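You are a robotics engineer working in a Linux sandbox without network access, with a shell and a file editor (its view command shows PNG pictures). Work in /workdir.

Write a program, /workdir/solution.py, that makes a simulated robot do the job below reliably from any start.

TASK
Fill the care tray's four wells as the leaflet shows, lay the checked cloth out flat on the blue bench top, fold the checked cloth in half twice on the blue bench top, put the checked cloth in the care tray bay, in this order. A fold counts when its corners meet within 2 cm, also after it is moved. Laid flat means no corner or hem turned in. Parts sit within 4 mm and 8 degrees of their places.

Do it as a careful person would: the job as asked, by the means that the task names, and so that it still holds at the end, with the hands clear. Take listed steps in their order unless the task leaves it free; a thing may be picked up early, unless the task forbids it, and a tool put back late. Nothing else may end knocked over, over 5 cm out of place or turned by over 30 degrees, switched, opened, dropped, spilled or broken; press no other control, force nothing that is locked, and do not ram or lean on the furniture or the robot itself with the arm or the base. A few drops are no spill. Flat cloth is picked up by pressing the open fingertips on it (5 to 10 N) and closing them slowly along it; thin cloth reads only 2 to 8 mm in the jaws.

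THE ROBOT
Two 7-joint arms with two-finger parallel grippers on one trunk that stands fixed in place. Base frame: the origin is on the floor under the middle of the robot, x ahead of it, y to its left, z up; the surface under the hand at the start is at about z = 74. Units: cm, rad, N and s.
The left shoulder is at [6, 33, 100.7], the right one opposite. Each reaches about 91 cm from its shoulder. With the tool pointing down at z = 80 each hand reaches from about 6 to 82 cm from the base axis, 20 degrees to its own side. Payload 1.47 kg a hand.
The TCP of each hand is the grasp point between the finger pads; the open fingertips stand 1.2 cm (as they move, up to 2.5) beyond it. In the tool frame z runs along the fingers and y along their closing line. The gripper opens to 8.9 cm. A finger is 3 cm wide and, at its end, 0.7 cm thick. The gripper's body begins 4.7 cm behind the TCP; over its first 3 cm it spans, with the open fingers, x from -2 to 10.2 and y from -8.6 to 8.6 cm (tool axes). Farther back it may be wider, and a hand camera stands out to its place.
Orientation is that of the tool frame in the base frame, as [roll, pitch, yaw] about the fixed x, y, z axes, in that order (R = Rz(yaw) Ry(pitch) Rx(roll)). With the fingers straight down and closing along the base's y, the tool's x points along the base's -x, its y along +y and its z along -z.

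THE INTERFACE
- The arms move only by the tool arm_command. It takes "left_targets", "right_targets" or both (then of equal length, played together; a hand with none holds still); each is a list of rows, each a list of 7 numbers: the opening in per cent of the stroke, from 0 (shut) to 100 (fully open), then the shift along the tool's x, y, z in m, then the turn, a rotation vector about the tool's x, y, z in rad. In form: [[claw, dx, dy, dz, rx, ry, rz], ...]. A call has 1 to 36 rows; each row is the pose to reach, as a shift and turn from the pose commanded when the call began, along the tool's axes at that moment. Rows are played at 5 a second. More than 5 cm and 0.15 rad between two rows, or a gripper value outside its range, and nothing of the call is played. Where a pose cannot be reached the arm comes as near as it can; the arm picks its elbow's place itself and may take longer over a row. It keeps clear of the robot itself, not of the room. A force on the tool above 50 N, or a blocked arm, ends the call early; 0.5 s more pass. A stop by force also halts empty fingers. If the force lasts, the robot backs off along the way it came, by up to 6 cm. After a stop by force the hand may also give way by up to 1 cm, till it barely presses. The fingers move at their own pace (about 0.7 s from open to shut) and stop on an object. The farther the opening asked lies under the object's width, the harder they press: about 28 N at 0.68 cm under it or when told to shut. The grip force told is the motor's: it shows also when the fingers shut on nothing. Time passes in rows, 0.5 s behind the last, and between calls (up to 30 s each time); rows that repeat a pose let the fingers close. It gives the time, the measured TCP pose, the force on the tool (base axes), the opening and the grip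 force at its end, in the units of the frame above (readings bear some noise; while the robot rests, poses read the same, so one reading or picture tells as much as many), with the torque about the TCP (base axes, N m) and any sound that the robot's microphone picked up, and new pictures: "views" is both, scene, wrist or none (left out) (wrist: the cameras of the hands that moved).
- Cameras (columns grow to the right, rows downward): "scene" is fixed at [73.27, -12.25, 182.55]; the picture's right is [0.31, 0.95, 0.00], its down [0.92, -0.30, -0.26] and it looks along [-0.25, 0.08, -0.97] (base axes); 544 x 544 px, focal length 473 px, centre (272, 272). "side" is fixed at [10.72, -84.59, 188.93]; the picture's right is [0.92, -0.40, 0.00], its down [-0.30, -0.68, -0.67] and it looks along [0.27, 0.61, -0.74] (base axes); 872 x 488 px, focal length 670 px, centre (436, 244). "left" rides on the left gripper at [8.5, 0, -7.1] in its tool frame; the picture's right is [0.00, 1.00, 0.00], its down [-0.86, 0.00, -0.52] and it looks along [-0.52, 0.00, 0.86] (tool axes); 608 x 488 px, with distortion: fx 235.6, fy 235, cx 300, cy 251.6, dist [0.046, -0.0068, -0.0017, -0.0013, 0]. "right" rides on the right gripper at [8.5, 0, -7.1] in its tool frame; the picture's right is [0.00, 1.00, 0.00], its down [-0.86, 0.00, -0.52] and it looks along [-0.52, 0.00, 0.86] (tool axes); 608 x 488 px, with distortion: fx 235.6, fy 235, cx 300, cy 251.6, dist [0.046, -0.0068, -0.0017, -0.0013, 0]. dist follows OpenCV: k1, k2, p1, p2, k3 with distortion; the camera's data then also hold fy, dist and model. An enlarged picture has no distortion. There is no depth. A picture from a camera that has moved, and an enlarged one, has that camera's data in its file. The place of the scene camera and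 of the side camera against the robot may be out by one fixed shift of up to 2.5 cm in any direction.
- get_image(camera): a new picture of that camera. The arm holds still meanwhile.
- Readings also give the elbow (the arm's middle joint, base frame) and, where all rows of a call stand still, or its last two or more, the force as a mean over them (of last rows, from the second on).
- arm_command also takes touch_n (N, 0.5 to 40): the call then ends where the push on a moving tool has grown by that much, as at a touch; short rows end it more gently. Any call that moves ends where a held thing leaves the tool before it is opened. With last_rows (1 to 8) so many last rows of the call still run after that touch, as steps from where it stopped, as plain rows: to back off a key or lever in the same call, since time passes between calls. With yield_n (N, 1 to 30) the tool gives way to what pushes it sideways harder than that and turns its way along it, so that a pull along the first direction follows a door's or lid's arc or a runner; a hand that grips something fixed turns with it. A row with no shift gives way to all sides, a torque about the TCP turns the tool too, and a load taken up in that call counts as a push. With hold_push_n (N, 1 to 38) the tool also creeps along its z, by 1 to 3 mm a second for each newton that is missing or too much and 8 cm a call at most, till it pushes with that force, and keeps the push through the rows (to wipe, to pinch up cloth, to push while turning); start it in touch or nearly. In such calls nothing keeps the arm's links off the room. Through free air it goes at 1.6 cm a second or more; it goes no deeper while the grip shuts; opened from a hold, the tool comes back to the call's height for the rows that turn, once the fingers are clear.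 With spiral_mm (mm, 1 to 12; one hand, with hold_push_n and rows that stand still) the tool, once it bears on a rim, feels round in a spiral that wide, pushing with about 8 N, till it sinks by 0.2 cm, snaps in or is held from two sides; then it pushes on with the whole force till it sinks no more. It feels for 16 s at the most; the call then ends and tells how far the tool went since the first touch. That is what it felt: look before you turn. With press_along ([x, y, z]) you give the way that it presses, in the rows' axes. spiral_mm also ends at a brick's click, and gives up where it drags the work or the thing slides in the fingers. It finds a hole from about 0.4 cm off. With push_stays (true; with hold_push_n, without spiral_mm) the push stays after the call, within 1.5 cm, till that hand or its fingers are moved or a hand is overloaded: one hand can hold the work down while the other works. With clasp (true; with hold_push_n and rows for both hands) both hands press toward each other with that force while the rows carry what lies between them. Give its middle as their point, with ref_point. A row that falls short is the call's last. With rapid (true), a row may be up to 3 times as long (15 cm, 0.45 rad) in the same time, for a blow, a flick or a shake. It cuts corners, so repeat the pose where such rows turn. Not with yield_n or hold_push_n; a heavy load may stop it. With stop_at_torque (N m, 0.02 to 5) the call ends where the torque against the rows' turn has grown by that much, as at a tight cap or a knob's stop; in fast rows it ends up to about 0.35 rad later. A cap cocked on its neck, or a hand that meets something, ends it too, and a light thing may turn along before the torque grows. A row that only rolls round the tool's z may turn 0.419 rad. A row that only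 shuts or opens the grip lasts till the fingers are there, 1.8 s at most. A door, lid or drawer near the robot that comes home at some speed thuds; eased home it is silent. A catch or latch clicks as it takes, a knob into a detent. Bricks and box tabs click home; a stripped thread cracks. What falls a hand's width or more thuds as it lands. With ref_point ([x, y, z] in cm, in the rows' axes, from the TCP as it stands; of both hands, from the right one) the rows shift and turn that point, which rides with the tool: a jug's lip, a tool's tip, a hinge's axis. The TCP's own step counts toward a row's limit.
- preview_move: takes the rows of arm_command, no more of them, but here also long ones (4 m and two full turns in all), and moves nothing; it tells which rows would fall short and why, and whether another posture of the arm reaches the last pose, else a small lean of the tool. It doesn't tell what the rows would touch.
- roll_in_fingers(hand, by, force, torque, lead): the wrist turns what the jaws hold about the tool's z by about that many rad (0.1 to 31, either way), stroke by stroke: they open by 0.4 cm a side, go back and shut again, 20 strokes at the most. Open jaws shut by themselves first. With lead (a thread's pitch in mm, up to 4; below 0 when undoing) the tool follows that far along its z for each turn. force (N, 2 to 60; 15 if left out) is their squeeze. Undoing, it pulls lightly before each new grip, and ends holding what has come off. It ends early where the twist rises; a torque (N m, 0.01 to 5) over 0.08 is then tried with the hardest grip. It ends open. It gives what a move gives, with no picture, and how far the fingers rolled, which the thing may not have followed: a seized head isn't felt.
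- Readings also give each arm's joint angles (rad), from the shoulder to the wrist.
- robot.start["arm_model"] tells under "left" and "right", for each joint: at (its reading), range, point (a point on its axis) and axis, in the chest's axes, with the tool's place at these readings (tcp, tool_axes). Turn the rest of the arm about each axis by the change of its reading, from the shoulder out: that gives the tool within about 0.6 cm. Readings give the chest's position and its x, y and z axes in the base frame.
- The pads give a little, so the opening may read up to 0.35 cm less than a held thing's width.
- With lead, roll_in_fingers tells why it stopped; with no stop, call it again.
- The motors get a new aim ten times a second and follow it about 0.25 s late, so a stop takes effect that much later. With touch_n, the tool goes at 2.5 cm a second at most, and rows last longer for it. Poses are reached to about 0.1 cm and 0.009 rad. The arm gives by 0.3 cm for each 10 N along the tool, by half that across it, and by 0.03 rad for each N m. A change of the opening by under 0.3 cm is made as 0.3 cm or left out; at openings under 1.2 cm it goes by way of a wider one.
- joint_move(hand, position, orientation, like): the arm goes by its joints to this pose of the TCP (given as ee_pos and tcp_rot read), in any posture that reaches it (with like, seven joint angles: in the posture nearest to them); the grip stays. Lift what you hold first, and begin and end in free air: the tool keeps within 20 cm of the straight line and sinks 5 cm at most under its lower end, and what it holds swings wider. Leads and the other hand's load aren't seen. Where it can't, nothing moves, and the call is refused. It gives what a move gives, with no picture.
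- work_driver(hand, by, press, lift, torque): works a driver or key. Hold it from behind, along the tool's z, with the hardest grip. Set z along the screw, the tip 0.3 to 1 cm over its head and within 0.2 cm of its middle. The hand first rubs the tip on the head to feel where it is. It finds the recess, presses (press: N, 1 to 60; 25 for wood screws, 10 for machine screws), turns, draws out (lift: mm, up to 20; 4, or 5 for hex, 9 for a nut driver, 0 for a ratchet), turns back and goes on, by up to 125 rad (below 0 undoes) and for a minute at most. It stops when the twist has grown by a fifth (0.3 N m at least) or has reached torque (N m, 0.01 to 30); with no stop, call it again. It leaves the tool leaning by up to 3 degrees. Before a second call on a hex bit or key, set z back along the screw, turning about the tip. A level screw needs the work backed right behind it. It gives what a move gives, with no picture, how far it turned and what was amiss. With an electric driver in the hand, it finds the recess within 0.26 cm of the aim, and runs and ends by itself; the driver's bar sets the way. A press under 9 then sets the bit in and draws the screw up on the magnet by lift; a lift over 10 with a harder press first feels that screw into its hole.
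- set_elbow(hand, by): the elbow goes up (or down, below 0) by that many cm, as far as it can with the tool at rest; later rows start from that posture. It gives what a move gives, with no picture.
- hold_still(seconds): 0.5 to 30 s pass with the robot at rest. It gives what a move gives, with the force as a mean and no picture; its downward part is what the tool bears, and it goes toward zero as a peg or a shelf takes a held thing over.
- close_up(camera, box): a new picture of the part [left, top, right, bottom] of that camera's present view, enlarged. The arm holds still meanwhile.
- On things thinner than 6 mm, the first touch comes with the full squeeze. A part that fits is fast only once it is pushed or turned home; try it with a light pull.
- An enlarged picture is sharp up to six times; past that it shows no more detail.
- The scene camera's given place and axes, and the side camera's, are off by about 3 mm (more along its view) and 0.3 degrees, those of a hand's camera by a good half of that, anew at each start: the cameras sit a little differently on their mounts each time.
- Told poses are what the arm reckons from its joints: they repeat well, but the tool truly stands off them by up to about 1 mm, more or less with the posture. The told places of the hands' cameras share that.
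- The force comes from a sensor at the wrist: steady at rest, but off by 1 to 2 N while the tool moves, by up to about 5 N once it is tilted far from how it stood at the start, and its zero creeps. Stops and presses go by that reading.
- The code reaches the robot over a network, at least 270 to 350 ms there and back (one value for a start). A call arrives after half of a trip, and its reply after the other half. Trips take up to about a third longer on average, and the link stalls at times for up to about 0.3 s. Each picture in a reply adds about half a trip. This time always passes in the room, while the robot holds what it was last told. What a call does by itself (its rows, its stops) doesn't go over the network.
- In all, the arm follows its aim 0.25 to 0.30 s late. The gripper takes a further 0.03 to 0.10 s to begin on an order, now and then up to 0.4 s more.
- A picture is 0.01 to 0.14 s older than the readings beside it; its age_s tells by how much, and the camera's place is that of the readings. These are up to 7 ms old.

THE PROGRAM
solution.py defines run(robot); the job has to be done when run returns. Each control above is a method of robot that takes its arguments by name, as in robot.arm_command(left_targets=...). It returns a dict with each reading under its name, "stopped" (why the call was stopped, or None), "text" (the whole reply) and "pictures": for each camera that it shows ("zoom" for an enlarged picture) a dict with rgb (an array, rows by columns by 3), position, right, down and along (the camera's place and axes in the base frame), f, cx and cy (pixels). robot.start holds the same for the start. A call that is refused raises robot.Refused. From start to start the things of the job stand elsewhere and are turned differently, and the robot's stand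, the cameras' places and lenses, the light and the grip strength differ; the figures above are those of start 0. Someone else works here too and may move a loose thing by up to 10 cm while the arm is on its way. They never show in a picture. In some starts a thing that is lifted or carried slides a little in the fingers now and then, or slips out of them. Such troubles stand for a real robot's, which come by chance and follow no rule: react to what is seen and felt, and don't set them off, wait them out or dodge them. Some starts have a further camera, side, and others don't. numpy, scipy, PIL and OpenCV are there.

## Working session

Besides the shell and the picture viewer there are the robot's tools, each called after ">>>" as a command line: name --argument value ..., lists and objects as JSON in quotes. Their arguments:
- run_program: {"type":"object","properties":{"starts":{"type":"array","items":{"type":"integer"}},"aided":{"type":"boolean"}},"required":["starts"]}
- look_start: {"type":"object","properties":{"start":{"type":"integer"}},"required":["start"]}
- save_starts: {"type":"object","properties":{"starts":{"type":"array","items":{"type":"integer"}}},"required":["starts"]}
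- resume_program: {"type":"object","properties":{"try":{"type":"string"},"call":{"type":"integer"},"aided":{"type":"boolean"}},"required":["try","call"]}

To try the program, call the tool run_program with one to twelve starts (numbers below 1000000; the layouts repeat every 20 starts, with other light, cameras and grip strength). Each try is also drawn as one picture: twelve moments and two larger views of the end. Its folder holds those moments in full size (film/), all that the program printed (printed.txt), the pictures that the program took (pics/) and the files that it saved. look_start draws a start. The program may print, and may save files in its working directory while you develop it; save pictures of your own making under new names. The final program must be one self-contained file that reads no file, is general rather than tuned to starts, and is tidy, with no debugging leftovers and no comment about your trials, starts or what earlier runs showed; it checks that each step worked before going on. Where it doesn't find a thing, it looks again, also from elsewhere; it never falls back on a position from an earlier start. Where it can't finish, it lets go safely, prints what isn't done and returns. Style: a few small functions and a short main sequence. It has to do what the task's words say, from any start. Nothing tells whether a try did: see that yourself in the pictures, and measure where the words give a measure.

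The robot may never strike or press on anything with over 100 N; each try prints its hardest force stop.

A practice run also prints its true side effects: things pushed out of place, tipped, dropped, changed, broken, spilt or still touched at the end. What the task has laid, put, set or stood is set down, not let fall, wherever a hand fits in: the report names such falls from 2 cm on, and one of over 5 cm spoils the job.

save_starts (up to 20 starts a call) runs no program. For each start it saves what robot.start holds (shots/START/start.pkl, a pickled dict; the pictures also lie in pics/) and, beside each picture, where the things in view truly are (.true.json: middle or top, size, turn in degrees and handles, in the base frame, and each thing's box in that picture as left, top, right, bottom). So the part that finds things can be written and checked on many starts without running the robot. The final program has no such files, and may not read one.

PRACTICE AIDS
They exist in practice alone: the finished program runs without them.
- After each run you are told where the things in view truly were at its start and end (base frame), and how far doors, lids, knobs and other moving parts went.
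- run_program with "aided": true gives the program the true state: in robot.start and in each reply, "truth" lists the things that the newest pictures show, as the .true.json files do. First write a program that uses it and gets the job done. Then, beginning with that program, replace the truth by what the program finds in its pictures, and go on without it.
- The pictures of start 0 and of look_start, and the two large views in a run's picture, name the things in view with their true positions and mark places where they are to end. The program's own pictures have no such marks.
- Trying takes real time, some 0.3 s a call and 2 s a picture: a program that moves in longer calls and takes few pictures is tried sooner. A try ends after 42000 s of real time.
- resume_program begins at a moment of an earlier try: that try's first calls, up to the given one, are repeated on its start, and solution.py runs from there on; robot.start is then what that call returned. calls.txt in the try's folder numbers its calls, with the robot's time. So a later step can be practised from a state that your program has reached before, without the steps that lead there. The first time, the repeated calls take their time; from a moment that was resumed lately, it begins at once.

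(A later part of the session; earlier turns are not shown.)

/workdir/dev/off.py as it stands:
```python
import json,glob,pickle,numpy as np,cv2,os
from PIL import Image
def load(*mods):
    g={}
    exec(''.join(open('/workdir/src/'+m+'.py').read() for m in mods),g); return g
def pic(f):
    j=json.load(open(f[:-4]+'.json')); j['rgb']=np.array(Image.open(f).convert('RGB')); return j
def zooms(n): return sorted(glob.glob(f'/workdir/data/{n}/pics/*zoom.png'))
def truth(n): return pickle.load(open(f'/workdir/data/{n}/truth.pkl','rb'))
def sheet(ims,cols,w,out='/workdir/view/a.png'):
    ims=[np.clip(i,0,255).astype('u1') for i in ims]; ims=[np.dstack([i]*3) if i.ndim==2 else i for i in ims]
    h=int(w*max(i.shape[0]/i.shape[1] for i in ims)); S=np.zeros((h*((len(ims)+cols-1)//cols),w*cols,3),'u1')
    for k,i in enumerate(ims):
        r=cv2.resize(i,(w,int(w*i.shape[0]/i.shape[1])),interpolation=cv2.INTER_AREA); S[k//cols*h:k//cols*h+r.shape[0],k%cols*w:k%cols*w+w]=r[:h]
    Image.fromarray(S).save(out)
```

```bash
cd /workdir; cat src/m3_find.py src/m4_fill.py
```

```text
# ---------------------------------------------------------------- finding the tray and the parts

# Where a part is: its middle, the height of what it rests on, and where its top points if it has fallen over.
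Lie = namedtuple("Lie", "xy base fallen")
LOOKOUTS = np.array([(52., -25), (60, -8), (60, -42), (42, -35), (45, 5)])


class Tray(namedtuple("Tray", "centre turn")):
    def place(self, point):
        return self.centre + turned(point, self.turn)

    def distance(self, xy, centre=(0, 0), half=TRAY):
        """How far places lie outside the tray, or outside a given oblong of it."""
        return (np.abs(turned(xy - self.place(centre), -self.turn)) - half).max(-1)


def find_tray(view, near, reach):
    """The tray by its outline and wells, or None."""
    outline = np.vstack([oblong(TRAY)] + [circle(part.radius + PLAY, part.well) for part in PARTS])
    places = grid(near, reach, 0.2)
    centre, score, turn = max(((*peak(edge_match(view, outline, RIM, places, turn), places), turn)
                               for turn in range(-40, 41, 2)), key=lambda found: found[1])
    return Tray(centre, turn) if score > 0.5 else None


def find_leaflet(view, tray):
    """The x of the leaflet's foot and the y of its left end, or None."""
    places = grid(tray.centre + [TRAY[0] + 37, 0], 35, 0.5)
    warm, _, light = view.tints(places, 0)
    paper = ndimage.binary_closing((warm - 0.1 * light > 0.1) & (light > -2), np.ones((3, 7)))
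    paper = ndimage.binary_opening(paper, np.ones((4, 40)))
    rows = np.flatnonzero(paper[:, len(places) // 2])
    if not len(rows):
        return None
    return places[rows[0], 0, 0] - 0.5, places[0, np.flatnonzero(paper[rows[0]:rows[0] + 4].any(0))[-1], 1]


def disc_mean(values, radius, cell, hole=0.0):
    """The mean of a map over a disc or ring round each of its places."""
    distance = np.linalg.norm(grid(0, radius, cell), axis=2)
    kernel = ((distance <= radius) & (distance >= hole)).astype(np.float32)
    return cv2.filter2D(values.astype(np.float32), -1, kernel / kernel.sum())


def largest(mask):
    labels, count = ndimage.label(mask)
    return labels == 1 + np.argmax(np.bincount(labels.ravel())[1:]) if count else mask


def bare_bench(view, places):
    warm, green, light = view.tints(places, 0)
    return (warm < 0.17) & (np.abs(green) < 0.08) & (light > -1.8)


def bench_top(view, places):
    """Which places lie within the part of the bench that the picture shows."""
    bare = largest(ndimage.binary_opening(bare_bench(view, places), np.ones((7, 7))))
    hull = np.zeros(bare.shape, np.uint8)
    if bare.any():
        cv2.fillConvexPoly(hull, cv2.convexHull(cv2.findNonZero(bare.astype(np.uint8))), 1)
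    return hull > 0


def top_colour(part, warm, green, light):
    """How well tints fit a part's cap, lid or knob."""
    if part is BOTTLE:
        return ramp(warm, 0.85, 0.6) * ramp(warm, -0.1, 0.1) * ramp(light, 0.5, 0.2)
    if part is TIN:
        return ramp(green, -0.1, -0.25)
    if part is JAR:
        return ramp(warm - 0.28 * light, -0.1, -0.4)
    return ramp(warm, 0.2, 0.45) * ramp(warm, 1.5, 1.2) * ramp(green, -0.15, -0.05)


def body_colour(part, warm, green, _):
    if part is BOTTLE:
        return ramp(warm, 0.7, 1.2) * ramp(green, -0.25, -0.15)
    return ramp(warm, 0.2, 0.45) if part is BRUSH else ramp(warm, 0, 0.15)


def rounds_match(view, rounds, base, places):
    return np.mean([edge_match(view, circle(radius), base + height, places) for height, radius in rounds], axis=0)


def likeness(view, part, places, base, fallen):
    """How much the picture looks as if the part stood, or lay that way, at each place."""
    def share(colour, along, size):
        """The share of that colour round the point so far up the part."""
        if fallen is None:
            seen = view.tints(places, base + along)
        else:
            seen = view.tints(places + (along - part.height / 2) * heading(fallen), base + part.radius + 0.5)
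        return disc_mean(colour(part, *seen), size, cell_of(places))

    if fallen is None:
        colours = share(top_colour, *part.rounds[0])
        if part in (BOTTLE, BRUSH):
            colours *= ramp(share(body_colour, 0.6 * part.height, part.radius), 0, 0.25 if part is BOTTLE else 0.9)
        edge = rounds_match(view, part.rounds, base, places)
    else:
        colours = share(top_colour, part.height - 0.7, 0.6)
        for along in (0.8, 0.65 * part.height):
            colours *= ramp(share(body_colour, along, 0.8), 0, 0.7)
        body = oblong(np.array([part.body / 2, part.radius]), ((part.body - part.height) / 2, 0))
        edge = edge_match(view, body[250:], base + part.radius, places, fallen)
    if part is TIN:
        colours = ramp(colours, 0.3, 0.7)
    return colours * ramp(ndimage.maximum_filter(edge, 2), -0.1, 0.65)


class Things:
    """What is known of the bench, the tray, the leaflet and the parts."""

    def __init__(self):
        self.tray = self.leaflet = None
        self.parts, self.handled, self.placed = {}, set(), set()
        self.near_edge, self.left_edge = np.inf, -np.inf

    def note_bench(self, view, centre):
        """Widens the known part of the bench by what a picture shows of it."""
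        places = grid(centre, 44, 0.4)
        bare = largest(ndimage.binary_opening(bare_bench(view, places), np.ones((4, 4))))
        if bare.any():
            x, y = np.where(bare, places[..., 0], np.inf).min(0), np.where(bare, places[..., 1], -np.inf).max(1)
            self.near_edge = min(self.near_edge, np.percentile(x[np.isfinite(x)], 25))
            self.left_edge = max(self.left_edge, np.percentile(y[np.isfinite(y)], 75))

    def note_placed(self, parts):
        self.placed |= set(parts)
        self.parts.update({part: Lie(self.tray.place(part.well), WELL_FLOOR, None) for part in self.placed})

    def others(self, part):
        return {other: lie for other, lie in self.parts.items() if other is not part}

    def footings(self, view, part, places):
        """For the bench, the bay and the block of wells: its height, and how well a part could rest on each place."""
        free = np.ones(places.shape[:2])
        for other, lie in self.others(part).items():
            free *= np.linalg.norm(places - lie.xy, axis=2) > other.radius + part.radius - 1
        bench = ramp(disc_mean(bare_bench(view, places), part.radius + 3, cell_of(places), part.radius + 0.5), 0.1, 0.4)
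        bench *= self.tray.distance(places) > part.radius - 1
        bench *= (places[..., 0] < self.leaflet[0] - 1) | (places[..., 1] > self.leaflet[1] + 2)
        if np.ptp(places[..., 0]) > 30:
            bench *= ndimage.binary_erosion(bench_top(view, places), iterations=5)
        bay = self.tray.distance(places, BAY, BAY_HALF) < 0.5 - part.radius
        block = (self.tray.distance(places) < 0) & (self.tray.distance(places, BAY, BAY_HALF) > 0)
        on_wood = free * (0.65 if part is BRUSH else 0.85)
        return (0, free * bench), (BAY_FLOOR, on_wood * bay), (RIM, on_wood * block)

    def find_part(self, view, part, near, reach, standing=False, to_beat=0.5):
        """Notes where a part is and returns how well it shows there, or 0.

        A part that has been in the hand may have fallen anywhere."""
        places = grid(near, reach, 0.2)
        footings = self.footings(view, part, places)
        guesses = [(*footing, None) for footing in footings[:3 if part in self.handled else 1]]
        if part in self.handled and not standing:
            guesses += [(*footing, fallen) for footing in footings[:2] for fallen in range(0, 360, 15 if reach > 15 else 6)]
        best = 0
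        for base, footing, fallen in guesses:
            if footing.max() > max(best, to_beat):
                xy, score = peak(footing * likeness(view, part, places, base, fallen), places)
                if score > max(best, to_beat):
                    best, self.parts[part] = score, Lie(xy, base, fallen)
        if DEBUG: print('   find', part.name, best and (np.round(self.parts[part].xy, 1), *self.parts[part][1:]), round(best, 2))
        return best

    def room(self, points, part=None):
        """How far each set of points stays from everything but the given part."""
        xy, height = points[..., :2], points[..., 2]
        foot, end = self.leaflet
        tray = np.maximum(self.tray.distance(xy), -self.tray.distance(xy, BAY, BAY_HALF))
        gaps = [np.maximum(tray, height - RIM),
                np.max([foot + 0.36 * height - xy[..., 0], xy[..., 1] - end, height - 27], axis=0)]
        for other, lie in self.others(part).items():
            radius = other.radius if lie.fallen is None else other.height / 2
            gaps.append(np.maximum(np.linalg.norm(xy - lie.xy, axis=-1) - radius, height - lie.base - other.height))
        return np.min(gaps, axis=(0, -1))

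    def free_bench(self, xy):
        """How far places lie within the free part of the bench."""
        foot, end = self.leaflet
        return np.min([xy[..., 0] - self.near_edge, self.left_edge - xy[..., 1], self.tray.distance(xy),
                       xy[..., 1] - self.tray.centre[1], np.maximum(foot - xy[..., 0], xy[..., 1] - end)], axis=0)


def rise(rig, hand, height):
    if rig.at(hand)[2] < height - 1:
        rig.move({hand: [rig.shifted(hand, up=height - rig.at(hand)[2])]})


def survey(rig, things, first=0):
    """Finds the tray, the leaflet and the loose parts, from as many places as it takes."""
    rise(rig, "right", 20)
    things.tray = things.leaflet = None
    things.parts, views = {}, []
    sure = {part: 0.5 for part in (TIN, JAR, BOTTLE, BRUSH) if part not in things.placed}
    for lookout in np.roll(LOOKOUTS, -first, axis=0):
        rig.swing("right", vantage(lookout, 34, 0, 100, 31))
        views.append((snapshot(rig, "right", lookout, 44), lookout))
        things.note_bench(*views[-1])
        things.tray = things.tray or find_tray(*views[-1], 30)
        things.leaflet = things.leaflet or things.tray and find_leaflet(views[-1][0], things.tray)
        if things.leaflet:
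            things.note_placed([])
            for (view, centre), part in product(views, sure):
                if sure[part] < 0.8:
                    sure[part] = max(sure[part], things.find_part(view, part, centre, 44, to_beat=sure[part]))
            views = []
            if all(score >= 0.8 for score in sure.values()):
                break
    if not things.leaflet:
        raise Trouble("the tray and its leaflet are not to be seen")


# ---------------------------------------------------------------- filling the wells

HOVER = 10.0         # the fingertips' height over what the camera measures


def jaws(width):
    return float(np.clip(100 * width / STROKE, 0, 100))


def hand_points(s):
    """Points on the outside of the fingers, the gripper's body and the wrist at a spot."""
    half = s[4] * STROKE / 200
    fingers = [(x, side * (half + out), z) for x in (-1.5, 0, 1.5) for side in (-1, 1)
               for out, z in ((0.7, 2.3), (1.2, 0), (2.2, -2.3))]
    body = [(x, y * (half + 4.2), -4.7) for x in (-2, 2, 6, 10.5) for y in np.linspace(-1, 1, 7)]
    wrist = [(*(5 * heading(angle)), z) for angle in range(0, 360, 45) for z in (-11, -17, -23)]
    position, axes = tool_pose(s)
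    return position - [0, 0, BENCH_Z] + np.array(fingers + body + wrist) @ axes.T


def plan_grasp(things, part):
    """The grasp with the most room round the hand and the part square in the jaws.

    A fallen part is taken with the fingers leaning toward its foot, so that it can be stood up."""
    xy, base, fallen = things.parts[part]
    outward = bearing("right", xy)
    if fallen is None:
        choices = [spot(xy, base + part.hold, outward + turn, jaws(2 * part.radius + 1.6))
                   for turn in range(-160, 161, 10)]
    else:
        xy = xy + (0.7 * part.body - part.height / 2) * heading(fallen)
        yaws = outward + np.clip(wrap(np.array([fallen, fallen + 180]) - outward), -165, 165)
        choices = [spot(xy, base + 1, yaw, jaws(2 * part.radius + 2), -lean * heading(fallen))
                   for yaw, lean in ((yaws[0], 28), (yaws[0], 16), (yaws[0], 0), (yaws[1], 0))]

    def merit(s):
        liking = -0.002 * abs(s[3] + 90) if fallen is None else -0.03 * s[5:] @ heading(fallen)
        return min(things.room(hand_points(s), part), 2) - 0.15 * abs(s[5:] @ heading(s[3] + 90)) + liking

    return max((reaching("right", s) for s in choices), key=merit)


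def hover(rig, s, height):
    """Takes the right hand high over the parts to a spot at that height."""
    goal = s.copy()
    goal[2] = height
    rise(rig, "right", RIM + HOVER)
    if not rig.move({"right": [goal]}, step=4.5, rest=1):
        rise(rig, "right", 20)
        rig.swing("right", spot(SHOULDER["right"][:2] + 40 * heading(bearing("right", s)), 22, s[3], s[4]))
        rig.move({"right": [goal]}, rest=1)


def measure(view, rounds, base, near, reach, to_beat=0.4):
    """The exact middle of something round, or None."""
    places = grid(near, reach, 0.03)
    centre, score = peak(rounds_match(view, rounds, base, places), places)
    if DEBUG: print('   measure', np.round(centre, 2), round(score, 2))
    return centre if score > to_beat else None


def sight_well(rig, things, part, yaw=-90):
    """The middle of a part's well, seen from straight over it."""
    for _ in range(3):
        well = things.tray.place(part.well)
        hover(rig, spot(well, 0, things.tray.turn + yaw, 80), RIM + HOVER)
        seen = measure(snapshot(rig, "right", well, 6, RIM), [(RIM, part.radius + PLAY)], 0, well, 1.2)
        if seen is not None:
            return seen
        survey(rig, things)
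    raise Trouble(f"the well of the {part.name} is not to be seen")


def calibrate(rig, things):
    """Finds the right camera's offset on its mount by seeing one well from opposite sides."""
    first, second = (sight_well(rig, things, TIN, yaw) for yaw in (90, -90))
    error = rig.pose("right")[1].T @ np.r_[(first - second) / 2, 0]
    if DEBUG: print('  lens', error.round(2))
    if length(error) < 0.8:
        rig.lens_error["right"] += error


def aim(rig, things, part):
    """Brings the open hand over a part and returns the grasp, or None if the part is not there.

    Whether a part stands or has fallen is judged with the camera straight over it."""
    standing = part not in things.handled
    for _ in range(5):
        before, grasp = things.parts[part], plan_grasp(things, part)
        top = before.base + part.height
        hover(rig, grasp if standing else vantage(before.xy, 0, bearing("right", before.xy), 80), top + HOVER)
        view = snapshot(rig, "right", before.xy, 10, top / 2)
        if not things.find_part(view, part, before.xy, 6, standing):
            return None
        xy, base, fallen = things.parts[part]
        if length(xy - before.xy) > 1.2:
            continue
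        if fallen is not None:
            grasp = plan_grasp(things, part)
            hover(rig, grasp, top + HOVER)
            return grasp
        xy = measure(view, part.rounds, base, xy, 0.8) if standing else None
        if xy is not None:
            grasp[:3] = *xy, base + part.hold
            return grasp
        standing = True
    return None


def holds(rig, part):
    return abs(rig.opening("right") - 2 * part.radius + 0.15) < 0.4


def grip_part(rig, part, closed):
    width = 2 * part.radius + (-0.7 if closed else 1.2)
    rig.move({"right": [rig.shifted("right", grip=jaws(width))]}, rest=2 * closed)
    return holds(rig, part)


def pick(rig, things, part):
    """Grips a part. Returns the grasp, or None with the hand open."""
    grasp = aim(rig, things, part) if part in things.parts else None
    if grasp is None:
        return None
    things.handled.add(part)
    over = grasp + [0, 0, part.height - part.hold + 1, 0, 0, 0, 0]
    if (rig.move({"right": [over]}, step=3) and rig.move({"right": [grasp]}, step=0.5, rest=1, touch_n=5)
            and grip_part(rig, part, True)):
        if DEBUG: info(rig, ['right'], 'grip')
        return grasp
    grip_part(rig, part, False)
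    return None


def carry(rig, things, part, end):
    """Takes the held part to a spot, by the lowest way that keeps it and the hand clear."""
    start = rig.at("right")
    foot = np.c_[part.radius * circle(1)[::30, :2], np.zeros(12)]
    ahead, across = heading(things.tray.turn), heading(things.tray.turn + 90)
    along = (start[:2] - end[:2]) @ across
    detours = [((0, 0), (0, 0)), (-8 * across, -8 * across)]
    detours += [(out * ahead + share * along * across, out * ahead) for share in (0, 1) for out in (8, -9)]
    for lift, detour in ((lift, detour) for lift in (RIM + 1.2, 9.5, 12.5) for detour in detours):
        way = np.array([start, end, end, end])
        way[1:3, :2] += detour
        way[:, 2] = lift + part.hold
        samples = np.vstack([np.linspace(a, b, 20) for a, b in zip(way, way[1:])])
        if all(things.room(np.vstack([hand_points(s), foot + [s[0], s[1], lift]]), part) > 0.7 for s in samples):
            break
    else:
        way[1:3, :2] = end[:2]
    if DEBUG: print('  way', np.round(way[:, :4]).tolist())
    return rig.move({"right": [*way, end]}, step=2, rest=2) and holds(rig, part)


def set_down(rig, part, depth):
    """Lowers the held part till it bears, and lets go."""
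    rig.move({"right": [rig.shifted("right", up=-depth)]}, step=0.4, touch_n=3)
    grip_part(rig, part, False)


def insert(rig, part, end):
    """Lowers the held part into its well, feeling for the hole if it meets the rim."""
    def sunk():
        return RIM + part.hold - rig.at("right")[2] > 0.8

    if DEBUG: err(rig, part, end[:2])
    seat = end.copy()
    seat[2] = max(part.hold + WELL_FLOOR - 0.3, RIM - 0.2)
    rig.move({"right": [seat]}, step=0.4, touch_n=3)
    if DEBUG: info(rig, ['right'], 'down')
    if not sunk() and holds(rig, part):
        rig.play({"right": [rig.at("right")] * 5}, hold_push_n=8, spiral_mm=4)
        if DEBUG: info(rig, ['right'], 'spiral'); say('SPIRAL', part.name)
    return sunk()


def seated(rig, things, parts):
    """Which of some parts stand in their wells. Only at that height do two views of a part agree."""
    wells = {part: things.tray.place(part.well) for part in parts}
    middle, top = np.mean(list(wells.values()), axis=0), WELL_FLOOR + max(part.height for part in parts)
    yaw, seen = things.tray.turn - 90, []
    for aside in (6, -4):
        hover(rig, vantage(middle + aside * heading(yaw), 0, yaw, 80), top + HOVER)
        view = snapshot(rig, "right", middle, 3 + 3 * len(parts), top / 2)
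        seen.append([measure(view, part.rounds, WELL_FLOOR, wells[part], 1.2, 0.3) for part in parts])
    return [part for part, a, b in zip(parts, *seen) if a is not None and b is not None and length(a - b) < 0.3]


def place(rig, things, part, grasp, well):
    """Takes the held part to its well. True if it is seen to stand in there; else it goes back where it was."""
    yaw = things.tray.turn - 90
    end = spot(well, RIM + part.hold + 0.6, yaw, rig.grip["right"], (grasp[5:] @ heading(grasp[3])) * heading(yaw))
    if carry(rig, things, part, end) and insert(rig, part, end):
        grip_part(rig, part, False)
        left_at = rig.at("right")
        if seated(rig, things, [part]):
            return True
        hover(rig, left_at, WELL_FLOOR + part.height + 3)
        rig.move({"right": [left_at]}, step=0.5, touch_n=5)
        grip_part(rig, part, True)
    back = spot(grasp[:2], grasp[2] + 1.5, grasp[3], rig.grip["right"], grasp[5:])
    if holds(rig, part) and carry(rig, things, part, back):
        set_down(rig, part, 2)
    else:
        grip_part(rig, part, False)
    return False


def stand_up(rig, things, part, grasp):
    """Stands the held, fallen part on free bench; if the grasp does not allow it, lays it there to be taken anew."""
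    fallen, grip = things.parts[part].fallen, rig.grip["right"]
    lean = -grasp[5:] @ heading(fallen)
    places = [things.tray.place((x, y)) for x in (6, 11) for y in (22, 26, 31)]
    if lean > 12:
        ends = [spot(xy, 0.7 * part.body + 1.5, 0, grip, (90 - lean, 0)) for xy in places]
    else:
        ends = [spot(xy, 2.5, grasp[3] - fallen + 90, grip, turned(grasp[5:], 90 - fallen)) for xy in places]
    end = max(ends, key=lambda s: min(things.room(np.vstack([hand_points(s), [*s[:2], 0]]), part), 5))
    lifted, over = rig.at("right"), end.copy()
    lifted[2] = over[2] = 14
    turning = np.r_[over[:5], turned(lifted[5:], over[3] - lifted[3])]
    if rig.move({"right": [lifted, turning, over, end]}, step=2.5, rest=1) and holds(rig, part):
        set_down(rig, part, 3)
        rig.move({"right": [rig.shifted("right", -7 * rig.pose("right")[1][:2, 2], 4)]}, step=2)
    elif holds(rig, part):
        set_down(rig, part, rig.at("right")[2])
    rise(rig, "right", 20)


def fill_well(rig, things, part):
    for attempt in range(10):
        well = sight_well(rig, things, part)
        grasp = pick(rig, things, part)
        if grasp is not None and things.parts[part].fallen is not None:
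            if DEBUG: say('STANDUP', part.name)
            stand_up(rig, things, part, grasp)
        elif grasp is not None and place(rig, things, part, grasp, well):
            break
        if DEBUG: say('RETRY', part.name, rig.now['t']); err(rig, part, np.zeros(2))
        survey(rig, things, attempt)
        if part in things.handled and seated(rig, things, [part]):
            break
    else:
        raise Trouble(f"the {part.name} is not in its well")
    things.note_placed([part])
```

```bash
cd /workdir; cat dev/looks.py dev/look1.py dev/lg.sh mk.sh; ls runs | tail -20; ls runs/039_start0; nproc; free -g | head -2
```

```text
import sys; sys.path.insert(0,'/workdir/dev')
from t_cloth import *
def mk(d):
    v=View.__new__(View); v.__dict__.update(d); v.rgb=v.rgb.astype(np.float32); return v
ims=[]; cols=int(sys.argv[1]); w=int(sys.argv[2])
for r in sys.argv[3:]:
    L=pickle.load(open(f'/workdir/runs/{r}/looks.pkl','rb'))
    for l in L: ims.append(draw(mk(l['pic']),np.array(l['centre']),27,r[9:]+':%d'%l['call'],l['true'],l.get('tray',((0,-200),0))))
    while len(ims)%cols: ims.append(np.zeros((10,10,3),'u1'))
sheet(ims,cols,w)
import sys; sys.path.insert(0,'/workdir/dev')
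from t_cloth import *
def mk(d):
    v=View.__new__(View); v.__dict__.update(d); v.rgb=v.rgb.astype(np.float32); return v
def get(a):
    r,c=a.split(':'); r=r.replace('_','_start')
    return [l for l in pickle.load(open(f'/workdir/runs/{r}/looks.pkl','rb')) if l['call']==int(c)][0]
if __name__=='__main__':
    ims=[]; cols=int(sys.argv[1]); w=int(sys.argv[2])
    for a in sys.argv[3:]:
        l=get(a); ims.append(draw(mk(l['pic']),np.array(l['centre']),23,a,l['true'],l.get('tray',((0,-200),0))))
    sheet(ims,cols,w)
#!/bin/bash
# lg.sh run from-call to-call
awk -v a=$2 -v b=$3 '/^LOOK/{on=($3>=a && $3<b)} on' runs/$1/log.txt | grep -v "preview every" | sed 's/ q \[.*//; s/the commanded pose.*//; s/np.float64//g' | cut -c1-${4:-170}
#!/bin/bash
cat "$@" > /workdir/solution.py
037_start31
037_start35
037_start36
038_start0
038_start14
038_start18
038_start4
038_start8
038_start9
039_start0
039_start14
039_start18
039_start4
039_start8
039_start9
040_start8
041_start14
042_start14
043_start14
044_start14
calls.txt
film
film.png
log.txt
looks.pkl
pics
printed.txt
solution.py
2
               total        used        free      shared  buff/cache   available
Mem:               3           0           3           0           0           3
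```

```bash
cd /workdir; for r in runs/039_*; do echo $r; grep -E "^(TIP|HEM|EDGE|WIPE|FOLD|STOW|NOFOLD|filled|LOOK)" $r/log.txt | awk '/^LOOK/{printf "[%s %s/%s] ",$3,$7,$9; next}{printf "%s ",$0}'; echo; done; cat dev/t_cloth.py | head -50
```

```text
runs/039_start0
filled 87 200.1 [94 30.0/0.29] TIP 90 [113 37.4/0.36] EDGE 180 [133 54.1/0.53] HEM 0 [150 95.8/0.94] WIPE [159 99.9/0.99] FOLD1 120 [177 51.3/0.51] HEM 0 [194 97.5/0.95] WIPE [203 101.4/1.0] FOLD1 -60 [221 52.0/0.51] FOLD2 180 [239 26.3/0.26] STOW True 
runs/039_start14
filled 180 401.0 [190 24.8/0.24] TIP 90 [211 24.9/0.25] EDGE 165 [229 47.4/0.48] HEM 0 [246 76.5/0.77] HEM 0 [264 93.8/0.93] WIPE [273 99.2/0.99] HEM 180 [290 97.2/0.95] WIPE [299 100.8/1.0] FOLD1 240 [317 51.0/0.52] FOLD2 FAILED 180 [331 50.5/0.51] FOLD2 FAILED 180 
runs/039_start18
filled 87 171.5 [97 26.0/0.25] TIP 90 [118 28.4/0.27] EDGE 180 [136 56.1/0.54] HEM 0 [154 88.0/0.84] EDGE 180 [172 90.6/0.88] WIPE [181 100.4/0.98] HEM 0 [198 94.0/0.9] HEM 0 [216 98.8/0.97] WIPE [225 102.1/1.0] FOLD1 240 [243 52.8/0.52] FOLD2 180 
runs/039_start4
filled 68 138.8 [75 26.3/0.25] TIP 90 [97 34.6/0.34] EDGE FAILED 0 [116 64.7/0.63] HEM 165 [134 73.8/0.73] HEM 0 [151 81.3/0.8] HEM 165 [168 82.2/0.82] HEM 0 [185 81.7/0.82] HEM 165 [203 77.4/0.77] HEM 0 [220 81.4/0.8] HEM 165 [237 82.1/0.81] EDGE 180 
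runs/039_start8
filled 87 179.5 [94 24.7/0.26] TIP 70 [116 25.3/0.3] EDGE FAILED 0 [130 26.2/0.31] TIP 70 [146 45.1/0.43] HEM FAILED 0 [160 45.0/0.43] HEM 0 [177 71.0/0.67] HEM 180 [195 98.9/0.96] WIPE [204 101.6/1.0] HEM FAILED 0 [220 97.2/0.95] HEM 180 [238 98.8/0.96] WIPE 
runs/039_start9
filled 107 242.5 [112 24.2/0.23] TIP 90 [131 38.7/0.37] EDGE FAILED 180 [145 38.3/0.37] EDGE 180 [165 43.0/0.41] EDGE 180 [185 45.3/0.44] HEM 0 [202 64.8/0.62] HEM 150 [222 93.6/0.92] WIPE [231 98.6/0.98] HEM FAILED 0 [247 96.4/0.96] HEM FAILED 180 [266 97.7/0.97] HEM 180 
import sys; sys.path.insert(0,'/workdir/dev')
from off import *
g=load('m0_head','m1_motion','m2_view','m3_find','m5_cloth'); globals().update(g)
def draw(v,c,r,tag,true=None,tray=((0,-200),0)):
    P=grid(c,r,0.1); cl=Cloth(v,P,Tray(np.array(tray[0]),tray[1]))
    im=(255*(v.colours(P,0.2)/255)**0.7)[::-1,::-1].astype('u1').copy()
    px=lambda p:(int((c[1]+r-p[1])*10),int((c[0]+r-p[0])*10))
    cv2.putText(im,tag+' %d%%'%(cl.share*100),(3,16),0,.6,(255,255,0),2)
    if cl.share<=SCRAP: return im
    cv2.polylines(im,[np.array([px(p) for p in cl.outline])],True,(0,255,0),1)
    for k in true if true is not None else []: cv2.circle(im,px(k),6,(255,0,255),2)
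    for i,a in cl.tips():
        hs=cl.corner(i); h=hs[0]; col=(255,255,0) if h.sure>0.5 else (0,0,0)
        cv2.putText(im,'%.1f%s%s'%(h.sure,'-+'[int(h.kind>0)],'-+'[int(h.side>0)]),(px(h.xy)[0]-20,px(h.xy)[1]-6),0,.55,col,2)
        if h.sure>0.5:
            for way,hh in zip((1,-1),hs):
                e,run=cl.hem_end(i,way,hh.kind)
                if e: cv2.line(im,px(hh.xy+.5*hh.inward),px(e.xy+.5*e.inward),(0,255,255),2)
    return im
def centre_of(v):
    d=v.axes.T@np.r_[(np.array(v.rgb.shape[1::-1])/2-v.middle)/v.focus,1]; return v.eye[:2]+d[:2]*v.eye[2]/-d[2]
if __name__=='__main__':
    ims=[]
    for f in '005_start0/pics/027 006_start0/pics/049 008_start0/pics/088 009_start0/pics/114 017_start0/pics/108 017_start0/pics/151 017_start0/pics/192 018_start0/pics/110 018_start0/pics/117 025_start0/pics/138'.split():
        v=View(pic(f'/workdir/runs/{f}_zoom.png')); ims.append(draw(v,centre_of(v),26,f[:3]))
    for n in (0,2,3,4,5,6,11,14,16,19):
        T=truth(n); v=View(pic(zooms(n)[1])); ims.append(draw(v,np.array(T['checked cloth']['centre'][:2]),20,str(n),T['checked cloth']['own_corners']))
    sheet(ims,5,370)
```

```bash
cd /workdir; dev/lg.sh 039_start4 151 204 230; python3 dev/look1.py 4 400 039_4:134 039_4:151 039_4:168 039_4:185
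```

```text
LOOK call 151 t 372.8 area 81.3 true 0.8 [[70.9, 25.9, 74.1], [42.7, 26.3, 74.1], [46.5, 2.2, 74.1], [70.7, -4.1, 74.1]] sides [31.6 27.8 31.6 29.6] gaps [0.6 0.4 1.4 0.9] mism 28.2 41.3
  plan merit 1.5 [56. 16.] 165 {'left': [[46.0, 25.0, 92.0], [82.0, 21.0, 75.0], [46.0, 31.0, 75.0]], 'right': [[46.0, 2.0, 277.0], [76.0, -1.0, 255.0], [40.0, 8.0, 255.0]]}
   pinch left [46.1, 24.9, 0.2, 92.0, 0.0, 0.1, -0.1] F [0.0, -0.2, 0.2] open 0.24 ff 28.2
   pinch right [46.4, 1.9, 0.3, -83.4, 0.0, 0.1, 0.2] F [0.5, 0.4, 3.0] open 0.44 ff 6.1
   hang t 404.1 corners [[82.4, 22.6, 78.3], [82.1, 22.8, 104.4], [75.6, -2.1, 105.5], [73.6, -5.4, 78.2]] open 0.08 top 107.8
    left [81.7, 21.1, 32.1, 75.0, 0.0, 28.7, -4.8] F [-0.1, -0.1, -0.2] open 0.24 ff 28.8
    right [75.7, -1.3, 32.1, -104.9, 0.0, 26.9, 12.2] F [-0.1, 0.0, 0.6] open 0.44 ff 5.6
HEM 165
LOOK call 168 t 426.0 area 82.2 true 0.82 [[73.1, 24.7, 74.1], [42.0, 33.1, 74.1], [37.2, 6.9, 74.1], [61.3, -2.1, 74.1]] sides [28.1 31.  29.6 32.4] gaps [0.3 1.4 1.  0.5] mism 29.3 40.1
  plan merit 0.5 [57. 13.] 0 {'left': [[70.0, 24.0, 65.0], [34.0, 24.0, 90.0], [71.0, 24.0, 90.0]], 'right': [[64.0, 4.0, -115.0], [34.0, 2.0, -90.0], [71.0, 2.0, -90.0]]}
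   pinch left [70.0, 24.1, 0.1, 64.6, 0.0, 0.1, -0.3] F [0.6, -0.8, 2.2] open 0.24 ff 28.1
   pinch right [63.9, 3.7, 0.1, -115.5, 0.0, -0.2, 0.2] F [1.0, -0.3, 3.2] open 0.24 ff 27.9
   hang t 458.7 corners [[34.8, 25.6, 104.6], [32.7, 24.8, 77.7], [34.0, -1.8, 77.5], [37.5, -2.3, 104.2]] open 0.12 top 107.9
    left [34.0, 23.5, 32.0, 90.3, 0.0, 0.1, 0.0] F [0.0, 0.1, -0.3] open 0.24 ff 27.8
    right [34.0, 2.4, 32.1, -90.1, 0.0, -0.0, 0.4] F [0.2, -0.2, 0.6] open 0.24 ff 28.4
HEM 0
LOOK call 185 t 481.6 area 81.7 true 0.82 [[74.7, 25.3, 74.1], [42.5, 25.2, 74.1], [48.6, -1.2, 74.1], [69.9, -3.9, 74.1]] sides [33.3 28.2 30.3 29.1] gaps [0.5 1.  1.5 0.9] mism 29.6 40.0
  plan merit 1.7 [56. 17.] 165 {'left': [[46.0, 23.0, 87.0], [82.0, 23.0, 75.0], [46.0, 33.0, 75.0]], 'right': [[47.0, -0.0, 295.0], [76.0, -0.0, 255.0], [40.0, 9.0, 255.0]]}
   pinch left [45.7, 23.4, 0.1, 87.5, 0.0, 0.6, -0.3] F [0.2, -1.3, 0.3] open 0.24 ff 27.8
   pinch right [46.9, -0.0, 0.4, -65.0, 0.0, -0.1, 0.1] F [0.5, 1.9, 2.8] open 0.27 ff 27.2
   STOP call 193 t=515.0 stopped in row 3 (right hand): the force on the tool changed by as much as was asked; the 
   hang t 516.9 corners [[82.1, 22.4, 77.9], [82.2, 23.7, 104.2], [75.4, -1.8, 100.8], [74.5, -2.1, 80.8]] open 0.12 top 107.4
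    left [81.8, 22.4, 31.9, 75.1, 0.0, 29.1, -3.5] F [-0.2, 0.2, -0.4] open 0.24 ff 27.8
    right [75.8, 0.1, 31.8, -105.4, 0.0, 27.3, 12.5] F [-0.1, 0.2, 0.5] open 0.24 ff 28.8
HEM 165
LOOK call 203 t 538.6 area 77.4 true 0.77 [[73.1, 24.6, 74.1], [41.9, 33.6, 74.1], [40.4, 3.9, 74.4], [58.9, -1.8, 74.1]] sides [28.8 26.5 29.6 32.5] gaps [0.2 1.4 0.7 0.9] mism 30.0 39.3
  plan merit 0.7 [57. 11.] 0 {'left': [[69.0, 24.0, 68.0], [34.0, 21.0, 90.0], [71.0, 22.0, 90.0]], 'right': [[63.0, 5.0, -117.0], [34.0, 1.0, -90.0], [71.0, 1.0, -90.0]]}
   pinch left [69.5, 24.0, 0.1, 68.3, 0.0, 0.2, 0.1] F [0.3, -0.6, 2.0] open 0.24 ff 28.4
   pinch right [62.7, 5.2, 0.1, -117.5, 0.0, 0.2, 0.2] F [0.9, -0.1, 3.6] open 0.24 ff 28.1
   hang t 567.5 corners [[35.1, 23.6, 104.8], [33.5, 22.6, 77.4], [34.7, -6.2, 78.1], [38.7, 2.1, 103.3]] open 0.11 top 107.9
    left [34.0, 21.6, 32.1, 90.0, 0.0, 0.0, 0.0] F [0.0, -0.3, -0.4] open 0.24 ff 27.6
    right [34.0, 1.3, 32.1, -90.0, 0.0, 0.2, -0.0] F [0.3, 0.9, 0.8] open 0.24 ff 27.8
HEM 0
```

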